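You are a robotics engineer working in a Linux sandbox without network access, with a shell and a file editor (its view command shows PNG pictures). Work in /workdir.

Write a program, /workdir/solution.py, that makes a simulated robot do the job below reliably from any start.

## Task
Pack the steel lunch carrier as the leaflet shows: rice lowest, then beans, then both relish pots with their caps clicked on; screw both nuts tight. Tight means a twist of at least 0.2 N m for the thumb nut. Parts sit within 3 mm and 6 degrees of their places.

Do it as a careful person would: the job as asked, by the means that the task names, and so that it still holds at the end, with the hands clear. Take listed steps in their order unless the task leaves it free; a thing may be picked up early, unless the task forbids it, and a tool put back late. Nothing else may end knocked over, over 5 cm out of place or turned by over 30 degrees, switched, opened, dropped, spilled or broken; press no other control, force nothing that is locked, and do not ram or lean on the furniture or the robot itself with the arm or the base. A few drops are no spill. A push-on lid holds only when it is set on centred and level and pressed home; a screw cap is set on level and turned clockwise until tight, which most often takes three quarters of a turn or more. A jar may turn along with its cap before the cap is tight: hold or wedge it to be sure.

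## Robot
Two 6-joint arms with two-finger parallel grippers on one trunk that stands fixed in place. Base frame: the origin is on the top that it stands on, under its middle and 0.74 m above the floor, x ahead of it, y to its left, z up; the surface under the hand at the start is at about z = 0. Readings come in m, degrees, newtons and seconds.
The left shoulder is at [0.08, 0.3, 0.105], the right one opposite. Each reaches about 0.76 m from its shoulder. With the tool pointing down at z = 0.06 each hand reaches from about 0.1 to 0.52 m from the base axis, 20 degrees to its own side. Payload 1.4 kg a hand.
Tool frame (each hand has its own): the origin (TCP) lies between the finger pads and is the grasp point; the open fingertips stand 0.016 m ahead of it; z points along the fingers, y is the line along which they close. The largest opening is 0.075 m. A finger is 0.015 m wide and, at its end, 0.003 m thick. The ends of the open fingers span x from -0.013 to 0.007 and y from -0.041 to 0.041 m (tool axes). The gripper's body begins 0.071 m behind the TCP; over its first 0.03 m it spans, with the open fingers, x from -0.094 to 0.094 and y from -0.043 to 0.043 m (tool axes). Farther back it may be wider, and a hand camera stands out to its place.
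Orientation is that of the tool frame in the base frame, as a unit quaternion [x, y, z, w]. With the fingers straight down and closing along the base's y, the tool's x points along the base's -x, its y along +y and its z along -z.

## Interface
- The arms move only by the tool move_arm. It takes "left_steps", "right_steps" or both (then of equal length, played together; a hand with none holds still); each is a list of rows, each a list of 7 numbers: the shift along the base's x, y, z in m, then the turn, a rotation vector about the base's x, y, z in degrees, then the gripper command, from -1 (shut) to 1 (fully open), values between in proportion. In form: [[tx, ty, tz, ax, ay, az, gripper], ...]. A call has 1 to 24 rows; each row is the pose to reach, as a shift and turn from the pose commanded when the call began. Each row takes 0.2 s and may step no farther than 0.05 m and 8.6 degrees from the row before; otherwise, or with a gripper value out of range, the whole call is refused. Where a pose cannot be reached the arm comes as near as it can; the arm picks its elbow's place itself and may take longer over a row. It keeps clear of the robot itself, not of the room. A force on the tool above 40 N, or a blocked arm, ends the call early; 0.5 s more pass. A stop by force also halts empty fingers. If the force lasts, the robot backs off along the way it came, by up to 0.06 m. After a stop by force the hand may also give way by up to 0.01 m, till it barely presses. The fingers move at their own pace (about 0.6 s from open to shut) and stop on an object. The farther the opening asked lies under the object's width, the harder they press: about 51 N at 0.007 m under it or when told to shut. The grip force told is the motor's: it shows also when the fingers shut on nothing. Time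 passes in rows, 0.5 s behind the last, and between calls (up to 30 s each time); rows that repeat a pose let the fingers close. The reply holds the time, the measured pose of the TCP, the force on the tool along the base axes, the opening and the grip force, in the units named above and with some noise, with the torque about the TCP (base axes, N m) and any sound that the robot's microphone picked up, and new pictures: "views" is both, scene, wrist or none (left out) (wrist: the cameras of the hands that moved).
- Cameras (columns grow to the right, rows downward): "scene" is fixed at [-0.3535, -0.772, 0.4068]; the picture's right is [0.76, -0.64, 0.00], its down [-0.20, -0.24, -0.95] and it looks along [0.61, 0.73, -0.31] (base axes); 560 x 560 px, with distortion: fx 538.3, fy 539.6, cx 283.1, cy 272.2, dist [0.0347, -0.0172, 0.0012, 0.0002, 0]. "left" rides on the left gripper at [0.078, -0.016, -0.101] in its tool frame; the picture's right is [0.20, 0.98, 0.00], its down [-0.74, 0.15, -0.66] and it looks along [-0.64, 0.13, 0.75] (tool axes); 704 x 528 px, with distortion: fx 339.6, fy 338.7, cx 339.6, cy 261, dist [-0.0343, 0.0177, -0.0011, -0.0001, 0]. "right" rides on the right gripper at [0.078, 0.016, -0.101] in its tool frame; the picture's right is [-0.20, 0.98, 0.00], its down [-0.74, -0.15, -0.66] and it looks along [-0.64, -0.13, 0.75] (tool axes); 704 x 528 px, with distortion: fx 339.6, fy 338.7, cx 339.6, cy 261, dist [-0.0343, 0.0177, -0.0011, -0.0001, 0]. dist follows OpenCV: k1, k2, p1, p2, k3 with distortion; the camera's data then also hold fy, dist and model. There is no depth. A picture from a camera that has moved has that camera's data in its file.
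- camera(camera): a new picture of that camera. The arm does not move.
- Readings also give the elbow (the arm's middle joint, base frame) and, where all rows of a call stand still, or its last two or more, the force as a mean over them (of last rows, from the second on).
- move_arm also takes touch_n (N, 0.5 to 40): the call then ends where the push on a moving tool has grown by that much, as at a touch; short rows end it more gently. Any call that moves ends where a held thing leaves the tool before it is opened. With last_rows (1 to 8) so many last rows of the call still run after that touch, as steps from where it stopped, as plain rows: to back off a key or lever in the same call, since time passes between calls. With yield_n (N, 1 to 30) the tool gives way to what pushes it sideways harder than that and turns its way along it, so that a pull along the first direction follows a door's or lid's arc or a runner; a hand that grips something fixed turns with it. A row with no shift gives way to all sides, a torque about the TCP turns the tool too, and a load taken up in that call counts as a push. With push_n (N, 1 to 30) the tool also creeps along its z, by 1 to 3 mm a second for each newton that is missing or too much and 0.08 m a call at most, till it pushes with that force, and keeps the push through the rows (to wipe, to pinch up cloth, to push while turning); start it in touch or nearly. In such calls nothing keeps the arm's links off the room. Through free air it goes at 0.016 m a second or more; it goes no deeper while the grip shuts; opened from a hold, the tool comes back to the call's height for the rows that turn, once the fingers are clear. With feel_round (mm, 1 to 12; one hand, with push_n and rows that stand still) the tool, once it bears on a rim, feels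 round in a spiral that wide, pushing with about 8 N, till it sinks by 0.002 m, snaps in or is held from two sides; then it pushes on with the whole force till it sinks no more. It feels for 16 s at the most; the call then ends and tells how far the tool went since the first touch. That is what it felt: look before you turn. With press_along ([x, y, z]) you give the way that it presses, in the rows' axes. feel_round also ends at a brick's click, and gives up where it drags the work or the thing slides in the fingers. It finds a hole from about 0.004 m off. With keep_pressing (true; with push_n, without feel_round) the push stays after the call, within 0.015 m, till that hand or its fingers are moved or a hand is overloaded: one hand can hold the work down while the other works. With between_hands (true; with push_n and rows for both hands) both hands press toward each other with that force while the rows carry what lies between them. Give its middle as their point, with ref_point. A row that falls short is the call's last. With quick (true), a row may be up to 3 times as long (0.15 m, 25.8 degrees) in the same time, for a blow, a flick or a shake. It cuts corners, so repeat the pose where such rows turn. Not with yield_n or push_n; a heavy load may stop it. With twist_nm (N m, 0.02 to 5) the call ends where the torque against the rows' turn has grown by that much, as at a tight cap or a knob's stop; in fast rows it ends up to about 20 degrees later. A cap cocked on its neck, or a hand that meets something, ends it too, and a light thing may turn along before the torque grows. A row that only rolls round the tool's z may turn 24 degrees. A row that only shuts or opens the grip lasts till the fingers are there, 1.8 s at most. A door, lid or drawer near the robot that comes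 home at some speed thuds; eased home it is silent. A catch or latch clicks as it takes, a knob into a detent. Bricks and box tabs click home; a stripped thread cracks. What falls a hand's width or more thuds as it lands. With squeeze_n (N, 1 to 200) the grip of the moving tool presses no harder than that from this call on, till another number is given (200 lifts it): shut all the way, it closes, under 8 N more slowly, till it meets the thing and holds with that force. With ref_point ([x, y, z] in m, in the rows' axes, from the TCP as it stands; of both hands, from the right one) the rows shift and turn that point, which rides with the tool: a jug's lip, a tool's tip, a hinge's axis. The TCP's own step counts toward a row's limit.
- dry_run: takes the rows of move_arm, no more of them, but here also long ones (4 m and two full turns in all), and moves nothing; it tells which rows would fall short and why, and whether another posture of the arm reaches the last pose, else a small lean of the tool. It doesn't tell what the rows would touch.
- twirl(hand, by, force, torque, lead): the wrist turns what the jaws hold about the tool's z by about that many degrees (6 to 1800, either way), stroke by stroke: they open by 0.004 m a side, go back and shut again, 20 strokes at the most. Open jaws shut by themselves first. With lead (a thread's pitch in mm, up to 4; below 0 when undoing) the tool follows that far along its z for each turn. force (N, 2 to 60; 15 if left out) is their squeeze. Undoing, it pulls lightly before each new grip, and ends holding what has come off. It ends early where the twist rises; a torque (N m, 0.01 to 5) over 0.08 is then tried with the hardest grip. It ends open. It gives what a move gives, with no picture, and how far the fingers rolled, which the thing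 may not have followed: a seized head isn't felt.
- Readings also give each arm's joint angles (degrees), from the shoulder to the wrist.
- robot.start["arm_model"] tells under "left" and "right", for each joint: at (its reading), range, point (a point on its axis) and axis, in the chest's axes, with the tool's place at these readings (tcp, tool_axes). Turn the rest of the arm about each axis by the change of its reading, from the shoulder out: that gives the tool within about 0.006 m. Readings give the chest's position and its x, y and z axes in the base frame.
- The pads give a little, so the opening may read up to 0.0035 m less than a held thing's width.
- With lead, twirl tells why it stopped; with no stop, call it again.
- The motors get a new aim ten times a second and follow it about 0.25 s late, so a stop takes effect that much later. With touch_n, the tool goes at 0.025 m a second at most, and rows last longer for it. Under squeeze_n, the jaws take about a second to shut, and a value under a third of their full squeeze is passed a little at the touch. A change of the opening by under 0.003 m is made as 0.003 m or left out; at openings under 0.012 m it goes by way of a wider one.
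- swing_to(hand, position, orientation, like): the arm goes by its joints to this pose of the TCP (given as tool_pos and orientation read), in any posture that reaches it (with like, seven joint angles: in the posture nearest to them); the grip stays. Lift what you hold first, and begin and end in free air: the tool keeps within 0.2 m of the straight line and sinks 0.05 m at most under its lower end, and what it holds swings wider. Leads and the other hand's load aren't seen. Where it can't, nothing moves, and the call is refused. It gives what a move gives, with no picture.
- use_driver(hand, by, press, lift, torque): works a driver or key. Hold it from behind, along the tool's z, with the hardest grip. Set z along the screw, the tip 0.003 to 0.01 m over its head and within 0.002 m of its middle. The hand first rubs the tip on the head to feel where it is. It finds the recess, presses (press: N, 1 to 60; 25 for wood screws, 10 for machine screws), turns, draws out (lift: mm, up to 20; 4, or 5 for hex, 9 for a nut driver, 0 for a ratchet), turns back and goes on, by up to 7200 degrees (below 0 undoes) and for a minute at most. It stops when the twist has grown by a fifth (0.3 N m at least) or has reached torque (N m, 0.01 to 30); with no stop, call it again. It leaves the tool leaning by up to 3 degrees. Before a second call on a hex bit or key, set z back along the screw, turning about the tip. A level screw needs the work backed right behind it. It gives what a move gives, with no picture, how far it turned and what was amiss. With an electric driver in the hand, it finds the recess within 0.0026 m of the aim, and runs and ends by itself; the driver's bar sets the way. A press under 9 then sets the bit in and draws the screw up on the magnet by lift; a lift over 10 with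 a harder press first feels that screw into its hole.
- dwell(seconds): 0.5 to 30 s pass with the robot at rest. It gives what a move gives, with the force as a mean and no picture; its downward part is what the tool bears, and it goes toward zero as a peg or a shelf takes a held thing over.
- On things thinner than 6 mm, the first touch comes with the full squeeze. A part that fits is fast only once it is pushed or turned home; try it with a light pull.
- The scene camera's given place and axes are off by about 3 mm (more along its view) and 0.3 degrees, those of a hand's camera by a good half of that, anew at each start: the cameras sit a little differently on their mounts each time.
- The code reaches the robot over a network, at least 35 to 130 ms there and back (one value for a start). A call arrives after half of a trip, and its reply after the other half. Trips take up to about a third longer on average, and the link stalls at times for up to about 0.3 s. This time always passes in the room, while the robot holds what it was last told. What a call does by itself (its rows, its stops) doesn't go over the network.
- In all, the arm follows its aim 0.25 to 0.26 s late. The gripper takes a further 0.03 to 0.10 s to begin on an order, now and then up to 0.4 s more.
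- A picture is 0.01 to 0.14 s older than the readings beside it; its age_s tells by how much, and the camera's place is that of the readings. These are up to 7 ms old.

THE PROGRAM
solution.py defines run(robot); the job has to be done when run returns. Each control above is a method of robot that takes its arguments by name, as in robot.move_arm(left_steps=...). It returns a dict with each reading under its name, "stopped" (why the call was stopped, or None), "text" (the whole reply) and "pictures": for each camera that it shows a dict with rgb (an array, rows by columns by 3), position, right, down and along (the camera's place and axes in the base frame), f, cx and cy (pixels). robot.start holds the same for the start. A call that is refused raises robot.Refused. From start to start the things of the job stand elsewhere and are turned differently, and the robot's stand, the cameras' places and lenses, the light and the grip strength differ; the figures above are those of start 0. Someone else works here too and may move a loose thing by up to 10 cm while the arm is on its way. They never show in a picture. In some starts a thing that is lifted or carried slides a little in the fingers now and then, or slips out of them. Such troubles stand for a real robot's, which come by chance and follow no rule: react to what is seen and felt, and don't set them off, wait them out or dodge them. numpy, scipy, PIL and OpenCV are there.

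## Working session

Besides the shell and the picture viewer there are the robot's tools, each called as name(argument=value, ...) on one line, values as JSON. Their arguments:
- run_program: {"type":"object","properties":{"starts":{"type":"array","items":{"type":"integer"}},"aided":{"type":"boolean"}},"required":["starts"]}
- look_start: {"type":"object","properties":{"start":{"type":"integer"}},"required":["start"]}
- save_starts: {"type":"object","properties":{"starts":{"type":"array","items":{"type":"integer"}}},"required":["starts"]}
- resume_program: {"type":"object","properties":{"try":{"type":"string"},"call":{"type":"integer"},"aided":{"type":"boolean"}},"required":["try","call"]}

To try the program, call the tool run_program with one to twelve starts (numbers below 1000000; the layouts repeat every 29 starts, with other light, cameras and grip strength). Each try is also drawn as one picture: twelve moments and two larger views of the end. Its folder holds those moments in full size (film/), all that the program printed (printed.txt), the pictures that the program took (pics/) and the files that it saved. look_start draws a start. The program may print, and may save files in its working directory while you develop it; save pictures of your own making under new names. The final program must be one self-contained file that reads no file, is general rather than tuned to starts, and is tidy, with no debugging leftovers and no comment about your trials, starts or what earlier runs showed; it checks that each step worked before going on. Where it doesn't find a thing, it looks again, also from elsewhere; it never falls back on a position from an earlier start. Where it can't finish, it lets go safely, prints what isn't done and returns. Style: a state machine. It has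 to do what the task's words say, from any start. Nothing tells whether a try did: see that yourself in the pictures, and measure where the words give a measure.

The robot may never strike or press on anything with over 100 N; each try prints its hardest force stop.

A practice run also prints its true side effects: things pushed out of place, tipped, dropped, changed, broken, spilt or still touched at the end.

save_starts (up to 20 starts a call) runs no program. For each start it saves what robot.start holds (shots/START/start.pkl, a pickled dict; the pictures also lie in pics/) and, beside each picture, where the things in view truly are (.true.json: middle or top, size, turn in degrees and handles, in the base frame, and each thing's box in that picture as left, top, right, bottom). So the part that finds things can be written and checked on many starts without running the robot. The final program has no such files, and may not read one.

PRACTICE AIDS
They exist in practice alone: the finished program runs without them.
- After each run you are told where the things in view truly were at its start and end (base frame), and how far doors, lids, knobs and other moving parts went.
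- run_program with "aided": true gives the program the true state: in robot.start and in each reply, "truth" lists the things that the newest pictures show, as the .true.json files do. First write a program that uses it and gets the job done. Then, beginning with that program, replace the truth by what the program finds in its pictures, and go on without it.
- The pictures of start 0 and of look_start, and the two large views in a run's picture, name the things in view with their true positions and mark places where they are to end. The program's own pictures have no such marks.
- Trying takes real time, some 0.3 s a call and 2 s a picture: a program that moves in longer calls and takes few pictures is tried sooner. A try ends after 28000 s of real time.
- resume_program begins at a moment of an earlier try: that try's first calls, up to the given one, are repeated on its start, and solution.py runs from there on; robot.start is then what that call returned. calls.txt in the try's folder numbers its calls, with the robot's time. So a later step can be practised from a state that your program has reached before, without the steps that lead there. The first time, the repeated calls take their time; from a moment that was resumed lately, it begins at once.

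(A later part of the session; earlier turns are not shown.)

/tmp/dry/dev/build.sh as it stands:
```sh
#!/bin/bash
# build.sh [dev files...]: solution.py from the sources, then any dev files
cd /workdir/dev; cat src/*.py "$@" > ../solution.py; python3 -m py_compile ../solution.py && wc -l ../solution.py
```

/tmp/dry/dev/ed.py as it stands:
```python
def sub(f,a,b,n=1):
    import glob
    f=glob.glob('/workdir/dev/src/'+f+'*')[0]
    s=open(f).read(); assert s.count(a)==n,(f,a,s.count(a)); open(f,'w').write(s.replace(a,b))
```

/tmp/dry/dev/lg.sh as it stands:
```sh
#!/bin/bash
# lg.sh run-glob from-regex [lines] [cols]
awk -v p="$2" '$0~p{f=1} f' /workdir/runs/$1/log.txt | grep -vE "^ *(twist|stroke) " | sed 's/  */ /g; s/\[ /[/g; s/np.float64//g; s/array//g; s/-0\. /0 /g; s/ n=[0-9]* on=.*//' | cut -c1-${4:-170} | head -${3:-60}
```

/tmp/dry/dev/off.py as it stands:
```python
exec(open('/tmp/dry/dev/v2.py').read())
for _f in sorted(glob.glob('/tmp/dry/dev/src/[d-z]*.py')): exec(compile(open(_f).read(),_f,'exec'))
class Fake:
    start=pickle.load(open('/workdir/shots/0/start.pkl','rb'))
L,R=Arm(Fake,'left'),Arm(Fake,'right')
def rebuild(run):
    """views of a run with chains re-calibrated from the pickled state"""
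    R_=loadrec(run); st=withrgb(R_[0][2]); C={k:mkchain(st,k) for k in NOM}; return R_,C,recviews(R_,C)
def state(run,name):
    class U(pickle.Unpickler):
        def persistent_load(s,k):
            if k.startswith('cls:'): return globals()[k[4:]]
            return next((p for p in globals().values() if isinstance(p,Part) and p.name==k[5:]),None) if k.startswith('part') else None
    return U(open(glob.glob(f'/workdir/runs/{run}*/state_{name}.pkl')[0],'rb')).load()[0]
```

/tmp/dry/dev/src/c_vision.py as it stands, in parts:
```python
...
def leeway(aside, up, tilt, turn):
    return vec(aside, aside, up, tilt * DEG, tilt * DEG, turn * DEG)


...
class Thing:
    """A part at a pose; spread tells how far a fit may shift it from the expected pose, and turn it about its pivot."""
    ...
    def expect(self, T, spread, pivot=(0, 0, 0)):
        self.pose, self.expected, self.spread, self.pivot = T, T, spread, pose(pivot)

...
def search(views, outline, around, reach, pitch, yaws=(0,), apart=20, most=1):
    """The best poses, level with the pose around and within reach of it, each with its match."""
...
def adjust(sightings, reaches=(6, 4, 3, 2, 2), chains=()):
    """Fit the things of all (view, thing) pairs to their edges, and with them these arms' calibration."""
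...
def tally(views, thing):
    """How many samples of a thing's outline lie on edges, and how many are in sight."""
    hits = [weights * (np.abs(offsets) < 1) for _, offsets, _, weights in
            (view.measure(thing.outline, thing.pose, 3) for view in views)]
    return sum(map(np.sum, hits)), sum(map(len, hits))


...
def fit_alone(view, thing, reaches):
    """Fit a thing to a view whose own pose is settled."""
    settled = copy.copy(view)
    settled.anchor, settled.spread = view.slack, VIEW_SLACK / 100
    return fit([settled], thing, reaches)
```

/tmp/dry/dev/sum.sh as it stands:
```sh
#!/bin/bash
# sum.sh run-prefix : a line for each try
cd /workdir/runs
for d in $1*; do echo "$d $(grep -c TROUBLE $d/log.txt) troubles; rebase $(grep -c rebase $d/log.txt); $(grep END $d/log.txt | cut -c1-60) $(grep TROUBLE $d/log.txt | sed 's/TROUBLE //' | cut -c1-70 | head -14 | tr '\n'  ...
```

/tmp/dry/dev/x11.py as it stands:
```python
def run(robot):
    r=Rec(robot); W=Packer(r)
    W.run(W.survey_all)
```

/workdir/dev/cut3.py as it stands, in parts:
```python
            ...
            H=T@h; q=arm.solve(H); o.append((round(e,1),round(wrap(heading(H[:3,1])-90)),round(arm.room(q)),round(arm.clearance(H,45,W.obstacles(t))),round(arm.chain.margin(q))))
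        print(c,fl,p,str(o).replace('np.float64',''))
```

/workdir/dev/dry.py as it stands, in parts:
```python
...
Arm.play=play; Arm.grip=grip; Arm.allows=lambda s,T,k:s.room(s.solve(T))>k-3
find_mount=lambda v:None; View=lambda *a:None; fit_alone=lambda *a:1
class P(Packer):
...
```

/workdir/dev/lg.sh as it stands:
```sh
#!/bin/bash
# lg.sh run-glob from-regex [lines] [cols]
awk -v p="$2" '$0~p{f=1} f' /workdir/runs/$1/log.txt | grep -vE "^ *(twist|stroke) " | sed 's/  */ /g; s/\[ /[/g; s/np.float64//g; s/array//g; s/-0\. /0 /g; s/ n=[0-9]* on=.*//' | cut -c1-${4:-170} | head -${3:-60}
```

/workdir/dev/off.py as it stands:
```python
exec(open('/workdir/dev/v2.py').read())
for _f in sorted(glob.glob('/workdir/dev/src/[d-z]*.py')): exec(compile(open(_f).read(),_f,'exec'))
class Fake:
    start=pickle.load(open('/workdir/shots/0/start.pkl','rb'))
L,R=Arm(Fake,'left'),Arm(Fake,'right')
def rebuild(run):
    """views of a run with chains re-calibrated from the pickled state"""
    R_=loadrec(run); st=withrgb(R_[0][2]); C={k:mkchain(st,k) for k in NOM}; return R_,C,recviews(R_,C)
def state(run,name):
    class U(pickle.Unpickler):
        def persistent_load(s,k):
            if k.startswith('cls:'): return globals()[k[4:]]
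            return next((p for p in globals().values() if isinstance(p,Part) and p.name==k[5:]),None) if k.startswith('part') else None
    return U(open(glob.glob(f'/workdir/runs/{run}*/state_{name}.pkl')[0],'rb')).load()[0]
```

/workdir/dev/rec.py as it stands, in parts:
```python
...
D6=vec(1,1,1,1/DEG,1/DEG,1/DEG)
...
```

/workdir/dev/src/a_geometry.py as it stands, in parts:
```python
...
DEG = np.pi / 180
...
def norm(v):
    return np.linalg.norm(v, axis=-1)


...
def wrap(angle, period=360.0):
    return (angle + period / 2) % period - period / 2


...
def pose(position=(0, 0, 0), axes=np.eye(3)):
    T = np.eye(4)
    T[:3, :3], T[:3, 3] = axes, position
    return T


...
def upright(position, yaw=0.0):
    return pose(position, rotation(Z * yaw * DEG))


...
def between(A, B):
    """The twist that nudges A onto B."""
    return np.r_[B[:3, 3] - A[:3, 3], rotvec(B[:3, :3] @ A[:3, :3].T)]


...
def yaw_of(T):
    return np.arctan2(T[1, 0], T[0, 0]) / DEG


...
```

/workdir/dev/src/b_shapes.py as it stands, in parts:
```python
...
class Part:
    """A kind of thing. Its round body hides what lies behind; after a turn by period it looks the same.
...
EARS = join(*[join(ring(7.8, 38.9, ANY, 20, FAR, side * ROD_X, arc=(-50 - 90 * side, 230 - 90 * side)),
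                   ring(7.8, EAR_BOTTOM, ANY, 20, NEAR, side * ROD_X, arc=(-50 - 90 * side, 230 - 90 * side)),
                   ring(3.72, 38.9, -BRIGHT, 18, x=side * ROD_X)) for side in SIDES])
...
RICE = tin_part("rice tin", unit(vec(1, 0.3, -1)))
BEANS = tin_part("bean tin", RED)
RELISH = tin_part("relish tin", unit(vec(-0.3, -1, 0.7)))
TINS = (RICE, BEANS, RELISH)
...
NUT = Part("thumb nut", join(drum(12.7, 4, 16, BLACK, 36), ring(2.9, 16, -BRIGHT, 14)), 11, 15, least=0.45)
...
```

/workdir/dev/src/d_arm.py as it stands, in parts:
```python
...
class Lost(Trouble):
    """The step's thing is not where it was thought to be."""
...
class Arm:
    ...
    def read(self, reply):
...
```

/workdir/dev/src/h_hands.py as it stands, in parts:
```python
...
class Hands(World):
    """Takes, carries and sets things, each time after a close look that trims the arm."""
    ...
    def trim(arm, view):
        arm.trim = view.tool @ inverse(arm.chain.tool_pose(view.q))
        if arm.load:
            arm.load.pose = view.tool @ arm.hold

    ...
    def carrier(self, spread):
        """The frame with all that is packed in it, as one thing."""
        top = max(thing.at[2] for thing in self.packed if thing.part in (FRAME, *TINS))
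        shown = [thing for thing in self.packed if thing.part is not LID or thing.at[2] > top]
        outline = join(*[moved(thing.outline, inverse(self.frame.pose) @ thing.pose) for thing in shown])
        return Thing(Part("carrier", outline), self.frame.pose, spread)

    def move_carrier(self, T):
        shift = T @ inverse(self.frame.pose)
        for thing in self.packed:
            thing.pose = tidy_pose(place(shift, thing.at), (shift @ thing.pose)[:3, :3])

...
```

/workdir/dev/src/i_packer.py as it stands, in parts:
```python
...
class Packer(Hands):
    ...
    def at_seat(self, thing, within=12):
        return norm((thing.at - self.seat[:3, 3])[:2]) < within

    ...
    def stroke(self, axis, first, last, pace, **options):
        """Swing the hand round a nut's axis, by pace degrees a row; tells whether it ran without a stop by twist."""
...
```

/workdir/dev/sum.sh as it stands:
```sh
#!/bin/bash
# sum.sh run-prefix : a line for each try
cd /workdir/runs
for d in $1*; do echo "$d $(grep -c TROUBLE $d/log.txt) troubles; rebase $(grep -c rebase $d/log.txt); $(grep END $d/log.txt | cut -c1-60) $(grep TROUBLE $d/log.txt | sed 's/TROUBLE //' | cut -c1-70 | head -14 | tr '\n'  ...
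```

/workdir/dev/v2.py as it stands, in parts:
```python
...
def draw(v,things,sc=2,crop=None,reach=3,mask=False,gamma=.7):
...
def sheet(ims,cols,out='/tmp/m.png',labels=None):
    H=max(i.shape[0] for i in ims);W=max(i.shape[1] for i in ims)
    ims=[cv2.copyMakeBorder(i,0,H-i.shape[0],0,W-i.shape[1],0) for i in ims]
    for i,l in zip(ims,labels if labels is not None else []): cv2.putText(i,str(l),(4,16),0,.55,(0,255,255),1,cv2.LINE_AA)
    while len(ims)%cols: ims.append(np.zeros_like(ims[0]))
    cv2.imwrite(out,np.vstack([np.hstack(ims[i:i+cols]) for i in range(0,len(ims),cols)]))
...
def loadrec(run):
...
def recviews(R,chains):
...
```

```bash
cd /workdir/dev; sed -n 80,140p v2.py; cat > ear1.py <<'EOF'
exec(open('/workdir/dev/off.py').read())
import re
say=lambda *a,**k:None; drawn=say; chance=say
ims=[];lab=[]
for run in sys.argv[1:]:
    R_=loadrec(run); log=open(sorted(glob.glob(f'/workdir/runs/{run}*'))[0]+'/log.txt').read()
    for part,st,lev in ((RICE,'s0',0),(BEANS,'s2',1),(RELISH,'s4',2)):
        try: W=state(run,st)
        except Exception: continue
        arm=W.left
        for t in W.things: t.outline=t.part.outline
        if '===== '+part.name not in log: continue
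        sec=log.split('===== '+part.name)[1].split('=====')[0]
        m=re.findall(r'> inspect (\d+)',sec)
        if not m: continue
        n=int(m[0])+2
        keep=[(k,kw,r if i==n else dict(r,pictures={})) for i,(k,kw,r) in enumerate(R_)]
        v=recviews(keep,{'left':arm.chain})[0]
        tin=next(t for t in W.things if t.part is part); tin.pose=W.frame.pose@pose((0,0,6+48*lev))
        v.blockers=W.things; v.spread=leeway(3,3,1,.5); c=W.carrier(leeway(.7,.05,.03,.2)); adjust([(v,c)],Hands.NEARING); W.move_carrier(c.pose)
        tin.expect(W.frame.pose@pose((0,0,6+48*lev)),leeway(1.5,1,1,.3)); q=fit_alone(v,tin,Hands.NEARING[1:])
        out=[]
        for yaw in (-16,-13,-10,-7,0,7,10,13,16):
            e=Thing(Part('e',EARS),tin.pose@upright((0,0,0),yaw),leeway(.5,.3,.2,2)); fit_alone(v,e,(6,4,3,2,2)); h,cn=tally([v],e); out.append('%d/%d'%(h,cn))
        print(run,part.name[:4],round(q,2),*out,re.search(r"TRUE.*",sec)[0][-14:],flush=True)
        ims.append(draw(v,[tin],1)); lab.append(run+part.name)
sheet(ims[:6],3,labels=lab)
EOF
python3 ear1.py 038_start8 038_start21 038_start6 038_start11 038_start13 038_start15 037_start2 037_start24 037_start28 037_start4 037_start5
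```

```text
D6=vec(1,1,1,1/DEG,1/DEG,1/DEG)
def loadrec(run):
    d=sorted(glob.glob(f"/workdir/runs/{run}*"))[0]; out=[]; f=open(d+'/rec.pkl','rb')
    try:
        while True: out.append(pickle.load(f))
    except EOFError: pass
    files=sorted(glob.glob(d+'/pics/*.png'),key=lambda p:int(os.path.basename(p).split('_')[0])); by={}
    for p in files: by.setdefault(os.path.basename(p)[:-4].split('_')[1],[]).append(p)
    for n,kw,r in out:
        for k,p in r['pictures'].items():
            if by.get(k): p['file']=by[k].pop(0)
    return out
def withrgb(r):
    r=dict(r); r['pictures']={k:dict(p,rgb=cv2.imread(p['file'])[:,:,::-1]) for k,p in r['pictures'].items() if 'file' in p}; return r
def recviews(R,chains):
    out=[]; last=None; Q={k:c.at for k,c in chains.items()}; PLAY=vec(.12,0,0,0,0,0)*DEG
    for i,(n,kw,r) in enumerate(R):
        if 'left_tool_pos' in r:
            last=r
            for k,c in chains.items():
                m=c.solve(read_pose(r,k),np.array(r[k+'_joint angles'])[c.real]*DEG,False); Q[k]=np.clip(Q[k],m-PLAY,m+PLAY)
        for side in r['pictures']:
            if side in chains:
                d=withrgb(r); v=View(d['pictures'][side],chains[side],Q[side],last[side+'_width']*1000).hide_hand(); v.rgb=d['pictures'][side]['rgb']; v.side=side; v.n=i; v.d=last; out.append(v)
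    return out
038_start8 rice 0.6 11/23 10/22 8/22 9/24 7/26 7/30 3/30 3/31 5/31 6. ]), -11, 0)
038_start8 bean 0.78 11/55 5/47 4/38 1/33 27/45 10/56 13/61 6/59 8/60  54. ]), 0, 0)
038_start8 reli 0.67 15/57 20/61 25/61 21/65 45/69 23/68 21/69 16/69 21/70 02. ]), -1, 0)
038_start21 rice 0.54 7/27 9/29 12/26 15/22 13/33 4/39 4/38 5/44 5/45 6. ]), -11, 0)
038_start6 rice 0.6 9/31 9/30 9/29 8/29 9/31 3/33 6/35 5/32 5/40   6. ]), 0, 0)
038_start6 bean 0.71 9/46 4/36 4/32 3/34 28/51 8/65 7/69 11/69 9/69  54. ]), 0, 0)
038_start6 reli 0.69 2/33 3/32 3/32 3/32 22/31 14/31 13/31 12/31 6/27 102. ]), 0, 0)
038_start11 rice 0.72 13/61 14/55 14/54 5/35 29/50 9/60 9/61 4/61 5/60   6. ]), 0, 0)
038_start11 bean 0.76 5/39 2/36 3/32 2/32 30/45 7/59 8/65 14/69 7/66 54. ]), -1, 0)
038_start11 reli 0.76 13/53 10/54 11/57 4/58 43/61 18/60 20/61 16/63 9/66 02. ]), -1, 0)
038_start13 rice 0.51 3/23 6/24 6/23 2/23 9/26 8/31 7/31 3/32 3/33   6. ]), 0, 0)
038_start13 bean 0.7 8/47 6/38 1/33 1/34 27/52 9/61 10/63 11/62 8/61  54. ]), 0, 0)
038_start13 reli 0.72 4/36 2/34 6/32 6/32 22/31 14/31 14/31 11/29 8/29 102. ]), 0, 0)
038_start15 rice 0.54 4/26 5/23 4/22 6/20 3/21 6/23 2/28 2/30 2/30  6. ]), -1, 0)
038_start15 bean 0.69 7/44 6/38 4/33 4/35 31/56 9/61 7/61 6/61 6/61  54. ]), 0, 0)
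038_start15 reli 0.55 2/31 1/31 5/31 4/32 11/31 7/31 8/31 5/28 3/22 102. ]), 0, 0)
037_start2 rice 0.76 8/64 11/57 7/50 7/47 27/51 6/57 10/61 8/58 6/58 ,  6.]), 0, 0)
037_start2 bean 0.72 4/50 3/36 1/36 2/32 27/47 9/59 6/66 10/67 8/67  54. ]), 0, 0)
037_start2 reli 0.66 7/43 3/41 8/39 2/37 6/33 2/33 4/33 2/34 1/35 102. ]), 0, 0)
037_start24 rice 0.68 11/64 7/58 8/56 4/49 25/52 8/60 5/61 6/61 7/59   6. ]), 0, 0)
037_start24 bean 0.66 2/53 2/38 1/34 1/33 30/52 7/62 9/64 8/62 9/62  54. ]), 0, 0)
037_start24 reli 0.62 10/62 11/62 7/64 7/64 42/69 13/66 8/69 6/69 8/70 102. ]), 0, 0)
037_start28 rice 0.5 3/29 5/25 6/24 2/24 7/26 5/30 6/27 2/27 2/24   6. ]), 0, 0)
037_start28 bean 0.75 7/38 8/36 3/32 5/35 31/53 7/66 8/69 10/69 9/69  54. ]), 0, 0)
037_start28 reli 0.69 13/63 18/62 22/64 17/61 46/64 14/63 9/66 8/67 6/70 102. ]), 0, 0)
037_start4 rice 0.67 14/61 13/61 6/52 4/45 19/53 10/61 12/61 5/59 11/61  6. ]), -1, 0)
037_start4 bean 0.74 3/37 2/32 3/32 2/35 28/52 10/64 14/69 14/69 10/69  54. ]), 0, 0)
037_start4 reli 0.62 12/43 9/40 9/41 6/40 8/38 7/37 7/35 5/36 3/27 102. ]), 0, 0)
037_start5 rice 0.78 10/68 9/68 4/61 4/48 31/47 12/59 7/58 8/59 9/58   6. ]), 0, 0)
037_start5 bean 0.74 5/45 5/36 5/32 3/33 30/52 10/65 15/68 15/69 12/69 54. ]), -1, 0)
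037_start5 reli 0.7 12/58 18/62 13/64 20/65 43/69 10/68 16/69 11/69 10/70 102. ]), 0, 0)
```

View /tmp/m.png

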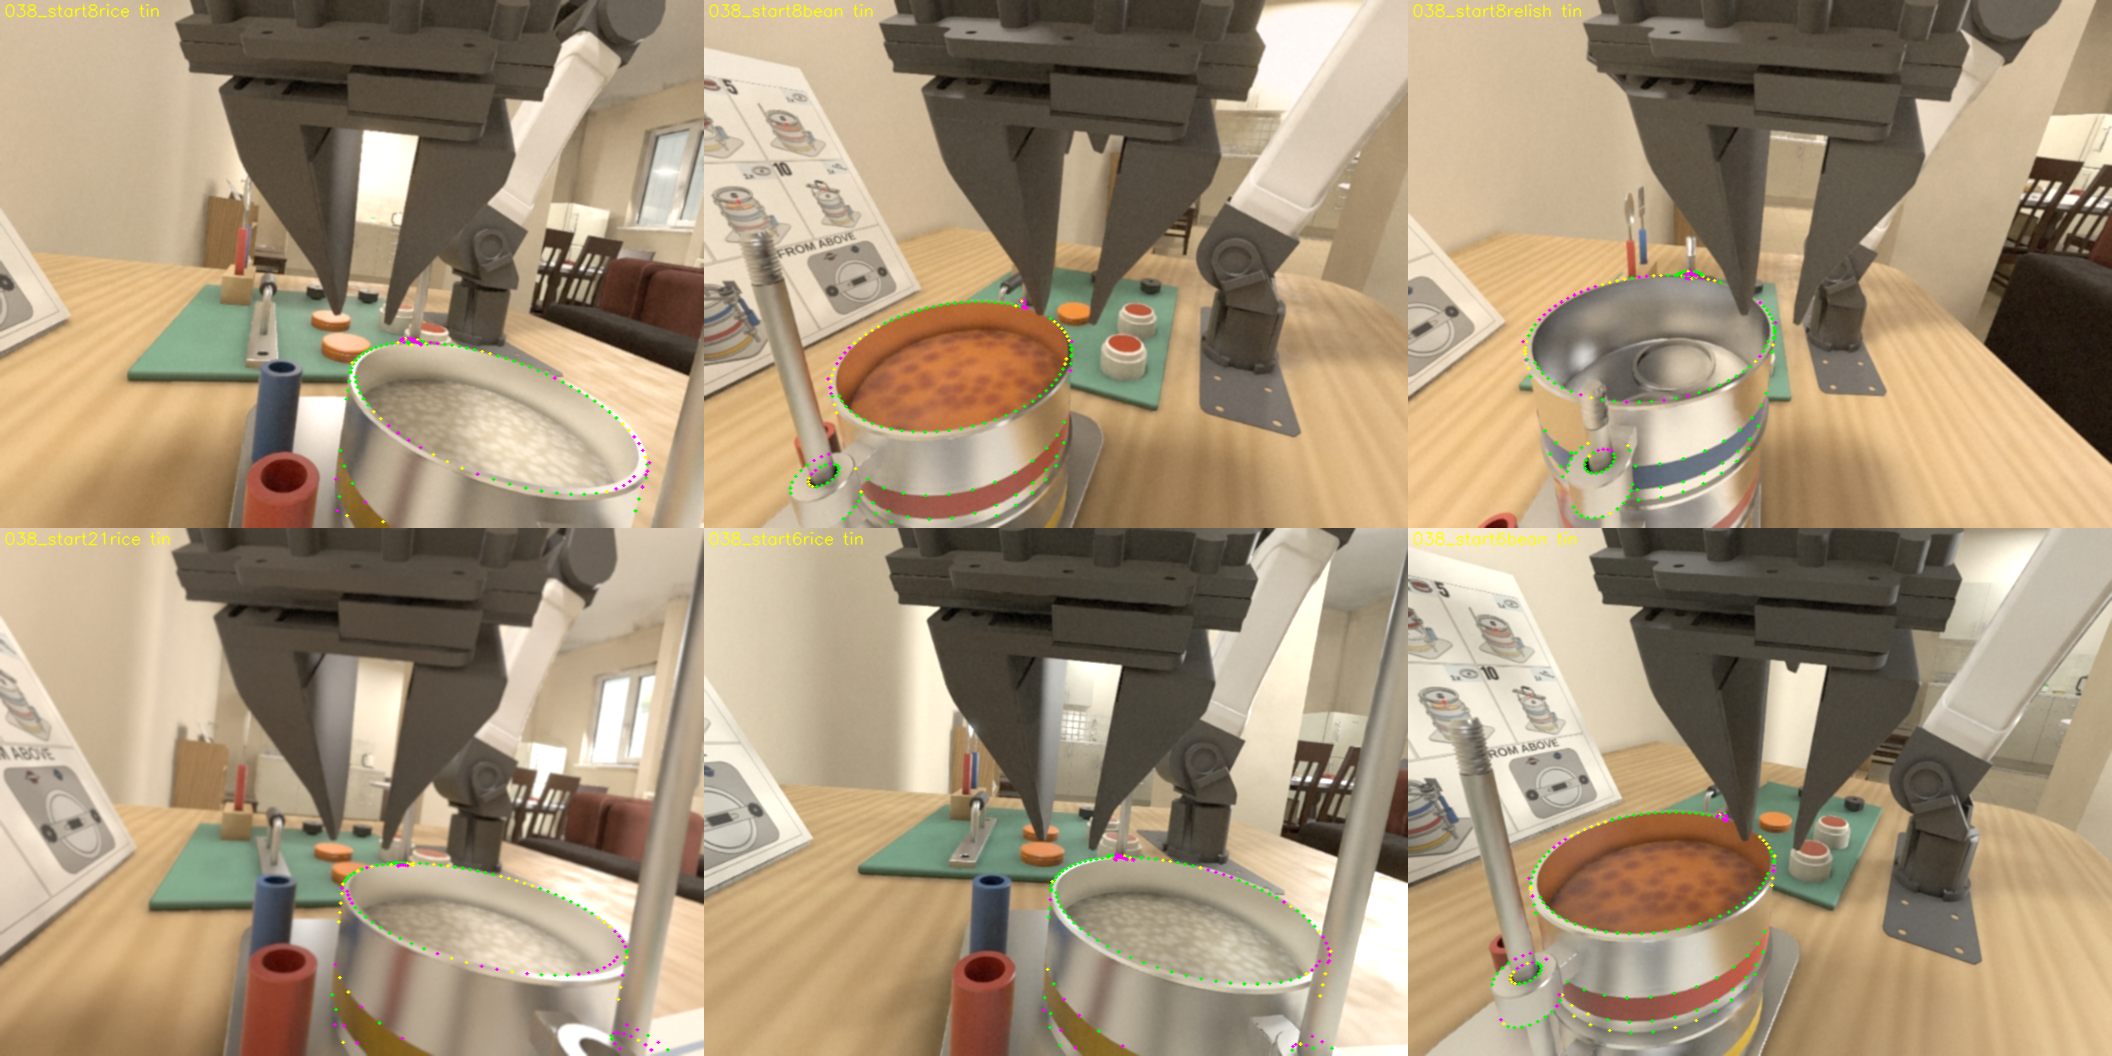

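```bash
cd /workdir/dev; ./lg.sh '038_start21' '> inspect' 46; ls /workdir/runs/038_start21 | head -30 | tr '\n' ' '
```

```text
> inspect 106
 carrier 0.6 170 [0.05 -0.49 -0.13] [-0.25 2.23 -0.51 0 0.27 0.13]
 carrier 0.46 171 [0.01 -2.14 -0.36] [0 0.3 -0.46 0. 0.27 -0.02]
 base [-0.03 0.01 -0.01 0. 0. -0.05]
 PLACED rice tin [0.67, 0.52, 0.29] [-0.93 0.79 -0.99 0.04 0.67 0.02] ('TRUE', ([-3.8, -0.3, 6. ]), -11, 0)
> next_step 108
== state s1 at call 108
clock 187.62 cpu 43.37 sim None
===== lid of the rice tin
> start_over 108
> choose 108
 suited [(5.5, 12), (5.5, 20), (5.5, 28), (5.5, 35)]
 grasp lid 8.99 [350.54 443.06 8.01] pitch 12.0 yaw 24.02
> pick 108
 loose 0.9 [-0.41 -0.14 0 0 0 0.01] [0.1 0.04 0.28 0.07 0.14 0 ]
 nb lid 0.24 0.8
 shut 16.2 56.9 [-0.11 0.08 0.28 0.08 0.17 0. ]
 load [0.91, 0.85] 2 [-0.02 0. 0.03 -0.1 -0.07 0.01] 16.5
> carry 117
 carry 8.82
 load [0.63, 0.57] 2 [0. -0.03 -0.06 -0.03 0.05 -0.03] 16.5
 carrier 0.43 261 [0.35 -0.37 0.01] [-1.61 1.7 1.33 0.35 -0.14 0.07]
 carrier 0.32 244 [3.3 -1.38 -2.41] [-0.46 0.19 1.77 0.06 -0.26 0.02]
 base [0.25 -0.09 0. 0. 0. -0.04]
> line_up 121
 load [0.8, 0.72] 2 [0. 0.02 0.01 -0.01 -0.11 0. ] 16.5
 carrier 0.47 260 [-0.06 -0.37 0.02] [0.25 1.68 -0.04 0.25 0.42 0.07]
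 carrier 0.35 266 [-0.36 -1.98 0.09] [0.05 0.28 -0.03 0.2 0.43 0.02]
 base [-0.32 0.2 -0.01 0 0 0.06]
 set [-0.16 -0.09 0.87]
> lower 127
 push [-0.14 -0.45 9.93] [1.7 -2.9 6.5]
 push [-0.2 -0.25 10.04] [0.1 1.2 2.9]
 down 0 [-0.65 0.02 8.95] [0.9 1.5 6.6]
TROUBLE the lid of the rice tin does not go home 130
> back_off 130
> carry 131
 carry 8.82
 load [0.64, 0.57] 2 [0 -0.11 0.05 -0.28 0.31 -0.25] 16.2
 carrier 0.46 265 [-0.02 -0.36 -0.03] [0.11 1.64 -0.05 0.24 -0.05 0.18]
 carrier 0.37 248 [2.63 -0.93 -2.53] [-0.37 0.13 2.3 0.03 -0.27 0.02]
 base [0.14 0.47 0. 0 0. 0. ]
> line_up 134
 rebase [-0.2 -0.84 1.98 -1.45 -0.55 -0.13]
 load [0.81, 0.73] 2 [-0.02 0.02 0.06 0.03 -0.04 0. ] 16.2
 carrier 0.49 250 [-0.11 -0.21 -0.08] [0.51 0.98 -0.04 0.28 0.38 0.27]
calls.txt film film.png log.txt p108.jpg p112.jpg p121.jpg p124.jpg p134.jpg p137.jpg p146.jpg p149.jpg p152.jpg p155.jpg p158.jpg p161.jpg p164.jpg p167.jpg p170.jpg p173.jpg p176.jpg p179.jpg p182.jpg p185.jpg p188.jpg p191.jpg p194.jpg p197.jpg p200.jpg p203.jpg 
```

```bash
cd /workdir/dev; awk '/===== left thumb nut/{f=1} f' /workdir/runs/038_start13/log.txt | sed 's/  */ /g; s/\[ /[/g; s/np.float64//g; s/array//g; s/-0\. /0 /g; s/ n=[0-9]* on=.*//' | cut -c1-150 | head -64; grep -h "PLACED.*thumb nut" /workdir/runs/03[678]*/log.txt | grep -v tighten | sed 's/  */ /g; s/\[ /[/g; s/np.float64//g; s/array//g' | cut -c1-150
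```

```text
===== left thumb nut
> start_over 367
> choose 367
 suited [(5.5, 20), (5.5, 16), (5.5, 24), (5.5, 12)]
 grasp thumb nut 8.93 [241.63 -420.23 8. ] pitch 20.0 yaw -48.35
> pick 367
 loose 0.88 [-1.24 0.65 0. 0 0. 0.02] [0.31 -0.16 -0.37 0.06 -0.05 0.01]
 nb spoon 0.53 0.75
 nb thumb nut 0.63 0.6
 shut 25.7 26.3 [0.37 0.2 -0.08 0.23 -0.05 0.12]
 load [0.92, 0.94] 2 [0.66 -0.15 -0.42 0.7 -0.53 0.01] 25.7
> carry 378
 carry 0
 load [1.03, 0.97] 2 [-0.02 0.03 -0.03 -0.02 -0.02 0 ] 25.7
 carrier 0.57 168 [-0.02 0.04 0. ] [0.09 -0.17 -0.72 -0.11 0.25 -0.01]
 carrier 0.46 167 [-0.11 0.19 0.02] [0.02 -0.03 -0.73 -0.1 0.25 0. ]
 base [0.01 0.01 0 0 0. 0 ]
> line_up 382
 set [0.22 0.06 -0.62]
> lower 383
 push [-0.04 0.08 4.72] [0.5 1.4 3.9]
 push [0.06 -1.54 2.4 ] [-1.4 0.3 -0.9]
 down 0 [0.39 -1.89 -1.73] [-0.7 0.6 3.8]
> run_nut_down 386
 run down (130, 10) 162.0 16
 # 387 move_arm stopped in row 3 (right hand): the torque grew by the amount asked; the commanded pose is now the measured one
 stroke 0 [0.07 0.76 -1.09 0.27 0.46 110.92] -0.05 25.7
> release 387
> inspect 390
 carrier 0.41 125 [-0.06 0.04 0.01] [0.28 -0.17 -1.14 0.04 0.34 -0.03]
 carrier 0.32 115 [-0.38 0.19 0.15] [0.05 -0.03 -1.21 0.06 0.38 0 ]
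 base [0. 0. 0. 0. 0. 0.]
 PLACED left thumb nut [0.88, 0.79, 0.8] [-0.23 0.87 2.5 -0.03 -0.04 -0.19] ('TRUE', ([-64.3, -0.8, 162. ]), 78, 0)
> next_step 392
== state s12 at call 392
clock 500.42 cpu 96.93 sim None
===== right thumb nut
> start_over 392
> choose 392
 suited [(5.5, 20), (5.5, 16), (5.5, 24), ((3.8), 12)]
 # 393 dry_run {'every row is in reach': ''}
 grasp thumb nut 8.7 [173.98 -418.18 8.01] pitch 20.0 yaw 15.93
> pick 393
 loose 0.84 [-1. -0.83 0. 0. 0 -0.07] [0.25 0.21 -0.26 0.04 0.01 0.01]
 nb spoon 0.31 0.94
 shut 25.7 27.0 [-1.25 0.78 -0.85 0.02 0.09 0.1 ]
 load [1.06, 1.0] 2 [0.1 0.12 0.14 0.03 -0.03 0.02] 25.7
> carry 402
 carry 0
 load [1.03, 1.0] 2 [-0.07 -0.02 -0.04 -0.04 -0.01 0.01] 25.7
 carrier 0.72 536 [0.11 -0.05 -0.05] [-0.49 0.25 -0.43 0.01 -0.16 0.18]
 carrier 0.6 538 [0.98 -0.25 -0.24] [-0.14 0.03 -0.41 -0.01 -0.16 0.02]
 base [0.01 -0.09 -0.01 0. 0 0.02]
> line_up 405
 set [-0.18 -0.47 -0.06]
> lower 408
 down 0 [-0.27 0.11 0.86] [0.4 0. 0.8]
> run_nut_down 409
 run down (110, -5) 162.0 17
 stroke 0 [-1. 0.27 -1.61 0.01 0.36 0.44] 0.03 25.4
 stroke 5 [0.12 0.49 -0.92 -0.18 0.02 0.18] 0.05 25.7
 stroke 10 [0.16 0.28 -0.75 0.12 0.15 0.46] 0.02 25.7
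 stroke 15 [-1.74 0.17 -0.45 0.09 0.61 0.69] 0.07 25.7
> release 476
 PLACED left thumb nut [0.84, 0.0, 0.19] [-0.69 -0.09 -1.36 0.07 -0.33 0.07] ('TRUE', ([-64. , -0.9, 156. ]), -6, 0)
 PLACED right thumb nut [0.92, 0.8, 0.26] [-0.72 -0.25 -0.92 0.2 -0.33 0.24] ('TRUE', ([63.3, -0.5, 156. ]), -33, 0)
 PLACED left thumb nut [0.78, 0.67, 0.2] [-0.49 0.12 -0.94 -0.07 -0.27 0.04] ('TRUE', ([-64.3, -0.8, 156. ]), 26, 0)
 PLACED right thumb nut [0.87, 0.75, 0.21] [-0.21 0.11 -0.24 -0.07 -0.09 0.22] ('TRUE', ([64.8, -0. , 156. ]), -61, 0)
 PLACED left thumb nut [0.8, 0.7, 0.67] [-0.51 0.29 -0.94 -0.14 -0.25 0.16] ('TRUE', ([-64.7, -0. , 157. ]), 37, 0)
 PLACED right thumb nut [0.91, 0.76, 0.19] [-0.4 0.13 -0.68 0.08 -0.12 0.22] ('TRUE', ([64.7, -1. , 156. ]), 118, 0)
 PLACED left thumb nut [0.97, 0.85, 0.23] [-0.52 0.12 -0.91 -0.17 -0.09 -0.2 ] ('TRUE', ([-63.3, 0.2, 156. ]), 25, 0)
 PLACED right thumb nut [0.95, 0.86, 0.21] [-0.45 -0.07 -1.05 0.08 -0.09 0.01] ('TRUE', ([63.7, -1. , 156. ]), -78, 0)
 PLACED left thumb nut [0.84, 0.0, 0.14] [-0.65 0.38 -1.32 -0.34 -0.17 -0.18] ('TRUE', ([-63.6, -0.7, 156. ]), 22, 0)
 PLACED right thumb nut [0.88, 0.77, 0.2] [-0.55 0.11 -0.93 -0.15 -0.17 -0.19] ('TRUE', ([63.5, -1.1, 156. ]), 41, 0)
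 PLACED left thumb nut [0.86, 0.7, 0.21] [-0.65 -0.06 -1.08 0.16 -0.39 0.18] ('TRUE', ([-64.1, -0.4, 156. ]), 12, 0)
 PLACED right thumb nut [0.88, 0.74, 0.17] [-0.68 -0.09 -1.01 0.01 -0.43 0.12] ('TRUE', ([64.2, -0.5, 156. ]), 51, 0)
 PLACED left thumb nut [0.8, 0.66, 0.17] [-0.58 -0.29 -1.16 0.17 -0.33 -0.06] ('TRUE', ([-64. , -0.5, 156. ]), 3, 0)
 PLACED right thumb nut [0.87, 0.77, 0.18] [-0.37 0.02 -0.83 0.07 -0.06 -0. ] ('TRUE', ([64.6, -1.3, 156. ]), -68, 0)
 PLACED left thumb nut [0.88, 0.79, 0.8] [-0.23 0.87 2.5 -0.03 -0.04 -0.19] ('TRUE', ([-64.3, -0.8, 162. ]), 78, 0)
 PLACED right thumb nut [0.88, 0.78, 0.18] [-0.38 -0.23 -0.48 0.11 -0.25 -0.08] ('TRUE', ([63.8, -0. , 156. ]), -65, 0)
 PLACED left thumb nut [0.78, 0.65, 0.22] [-0.45 0.19 -0.83 -0.12 -0.32 0.06] ('TRUE', ([-63.3, -0.2, 156. ]), 39, 0)
 PLACED right thumb nut [0.85, 0.69, 0.27] [-0.6 0.04 -0.95 -0.08 -0.3 -0.24] ('TRUE', ([64.9, -0.5, 156. ]), 101, 0)
 PLACED left thumb nut [0.93, 0.81, 0.29] [-0.49 0.3 -1.04 -0.26 -0.07 -0.21] ('TRUE', ([-63.6, -0.7, 156. ]), -44, 0)
 PLACED right thumb nut [0.94, 0.82, 0.2] [-0.4 0.17 -0.62 -0.14 -0.04 -0.18] ('TRUE', ([63.5, -0.1, 156. ]), 6, 0)
 PLACED left thumb nut [0.86, 0.74, 0.17] [-0.3 0.03 -0.6 -0.16 -0.05 -0.22] ('TRUE', ([-63.5, -1.1, 157. ]), 58, 0)
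 PLACED right thumb nut [0.94, 0.82, 0.24] [-0.61 0.13 -1.19 0.06 -0.2 0.31] ('TRUE', ([64.6, -0.7, 156. ]), 87, 0)
```

```bash
cd /workdir/dev; cat > e_.py <<'EOF'
from ed import sub
sub('e_','''def first_sight(''','''def by_its_ears(view, T):
    """A tin's pose, turned where its ears clearly show elsewhere."""
    options = []
    for turn in (0, -16, -13, -10, -7, 7, 10, 13, 16):
        ears = Thing(Part("ears", EARS), T @ upright((0, 0, 0), turn), leeway(0.5, 0.3, 0.2, 2))
        quality = fit_alone(view, ears, (6, 4, 3, 2, 2))
        options.append((quality, ears.pose) if turn else (quality + 0.15, T))
    say('   ears', [round(float(q), 2) for q, _ in options])  #D
    return max(options, key=lambda option: option[0])[1]


def first_sight(''')
sub('i_','''        say('  PLACED',''','''        if thing.part in TINS:
            thing.pose = by_its_ears(view, thing.pose)
        say('  PLACED',''')
sub('h_','''            raise Lost(f"the {thing.part.name} is not where it was")
        self.trim(arm, view)
''','''            raise Lost(f"the {thing.part.name} is not where it was")
        if thing.part in TINS:
            thing.pose = by_its_ears(view, thing.pose)
        self.trim(arm, view)
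''')
sub('i_','''        return self.at_seat(thing, 3) and error[2] < 3 and norm(error[3:]) < 6 * DEG''',
'''        return self.at_seat(thing, 3) and error[2] < (1.5 if thing.part is NUT else 3) and norm(error[3:]) < 6 * DEG''')
sub('i_','''        if state == self.seek:
            return self.look_round
''','''        if state == self.seek:
            return self.look_round
        if state == self.seek_carrier and not isinstance(trouble, Lost):
            return self.carry if self.arm.load else self.start_over
''')
sub('i_','''            ran = self.stroke(axis, first, last, 5.5, twist_nm=0.2)
            say('   stroke', number, between(upright(axis, last), arm.pose @ arm.hold) * D6, arm.twist, arm.width) if number % 5 == 0 or not ran else 0  #D
            if not ran:
                break
''','''            ran = self.stroke(axis, first, last, 5.5, twist_nm=0.2)
            if not ran:
                reached = last + np.clip(wrap(yaw_of(arm.pose @ arm.hold) - last), 5, first - last)
                ran = self.stroke(axis, reached, last, 3, twist_nm=0.2)
            say('   stroke', number, between(upright(axis, last), arm.pose @ arm.hold) * D6, arm.twist, arm.width) if number % 5 == 0 or not ran else 0  #D
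            if not ran:
                break
''')
sub('i_','''        """Press the nut into its thread, and turn it down to just above the bar."""''','''        """Press the nut into its thread, and turn it down to just above the bar; two stops in one stroke mean that it is there."""''')
sub('h_','< 0.33:','< 0.3:')
EOF
python3 e_.py; ./build.sh rec.py x11.py; sed -i 's/^find_mount=lambda v:None;/by_its_ears=lambda v,T:T; find_mount=lambda v:None;/' dry.py
```

```text
1995 ../solution.py
```

```bash
cd /workdir/runs; for p in 033 034 035 036 037 038; do ../dev/sum.sh $p 2>/dev/null | cut -c1-330; done
```

```text
033_start3 12 troubles; rebase 0; END ['spoon', 'fork'] the tightening of the left thumb nut does not sit in its place 680;the spoon does not sit in its place 821;the spoon does not sit in its place 846;the spoon does not go in 863;the spoon does not go in 869;the spoon does not go in 879;the spoon does not go in 886;the spoon d
034_start0 12 troubles; rebase 0; END ['cap of the right relish pot', 'lid of the relish tin', the right arm was stopped on its way 183;the cap does not sit in its place 296;the cap of the right relish pot cannot be gripped 296;the cap of the right relish pot cannot be gripped 296;the cap of the right relish pot cannot be grippe
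034_start12 13 troubles; rebase 0; END ['right relish pot', 'cap of the left relish pot', 'cap  the rice tin does not go in 52;the right arm has no free way there 238;the right arm was stopped on its way 249;the right arm has no free way there 258;the right arm has no free way there 275;the right arm has no free way there 291;th
034_start20 12 troubles; rebase 0; END ['carrying bar', 'left thumb nut', 'right thumb nut', 't the lid is not where it was 117;the carrying bar does not go in 328;the carrying bar does not go in 338;the carrying bar does not go in 351;the carrying bar does not go in 365;the carrying bar does not go in 375;the carrying bar does 
034_start7 2 troubles; rebase 0; END ['rice tin', 'lid of the rice tin', 'bean tin', 'lid of  the rice tin is not in the fingers 54;the rice tin was not found 92;
035_start1 1 troubles; rebase 0; END [] the cap of the left relish pot does not go home 249;
035_start20 1 troubles; rebase 0; END [] the fork does not go in 715;
035_start5 15 troubles; rebase 0; END ['cap of the right relish pot', 'lid of the relish tin', the right arm was stopped on its way 194;something is in the way of the cap of the left relish pot 261;something is in the way of the cap of the left relish pot 270;something is in the way of the cap of the left relish pot 282;somethin
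035_start7 6 troubles; rebase 0; END [] the right arm was stopped on its way 181;the right arm was stopped on its way 185;the carrying bar is not in the fingers 331;the left thumb nut does not go home 386;the spoon does not go in 713;the fork is not where it was 735;
036_start3 0 troubles; rebase 0;  
037_start10 4 troubles; rebase 4; END [] not all parts were found on the right 38;the fork does not go in 762;the fork does not go in 770;the fork does not go in 780;
037_start13 11 troubles; rebase 2; END [] the bean tin is not where it was 92;the left thumb nut does not go home 374;the carrier is not where it was 615;the fork does not go in 748;the fork does not go in 755;the fork does not go in 770;the fork does not go in 778;the fork does not go in 786;the fork does not go in 800;the fork
037_start2 6 troubles; rebase 8; END [] the fingers do not get round the rice tin 44;the relish tin is not where it was 186;the lid is not in the fingers 338;the fork does not go in 785;the fork does not go in 793;the fork does not go in 807;
037_start21 11 troubles; rebase 0; END ['right relish pot', 'cap of the left relish pot', 'cap  the right relish pot cannot be gripped 220;the right relish pot cannot be gripped 220;the right relish pot cannot be gripped 220;the right relish pot cannot be gripped 220;the right relish pot cannot be gripped 220;the right relish po
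037_start24 11 troubles; rebase 2; END ['right relish pot', 'cap of the left relish pot', 'cap  the right relish pot cannot be gripped 236;the right relish pot cannot be gripped 236;the right relish pot cannot be gripped 236;the right relish pot cannot be gripped 236;the right relish pot cannot be gripped 236;the right relish po
037_start28 1 troubles; rebase 0; END [] the carrying bar does not go home 368;
037_start4 3 troubles; rebase 2; END [] the rice tin is not where it was 37;the spoon does not go in 712;the spoon does not go in 719;
037_start5 3 troubles; rebase 3; END [] the spoon does not go in 710;the spoon does not go in 718;the spoon does not go in 730;
038_start11 0 troubles; rebase 3; END [] 
038_start13 2 troubles; rebase 1; END [] the nut does not get tight 1106;the fork does not go in 1440;
038_start15 1 troubles; rebase 5; END [] the spoon does not go in 888;
038_start21 24 troubles; rebase 7; END ['lid of the rice tin', 'bean tin', 'lid of the bean tin something is in the way of the rice tin 58;the rice tin does not go in 67;the rice tin does not go in 88;the lid of the rice tin does not go home 130;the lid of the rice tin does not go home 142;the carrier was not found 152;the carri
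038_start6 0 troubles; rebase 1; END [] 
038_start8 2 troubles; rebase 0; END [] the lid is not where it was 126;the right relish pot does not go home 247;
```

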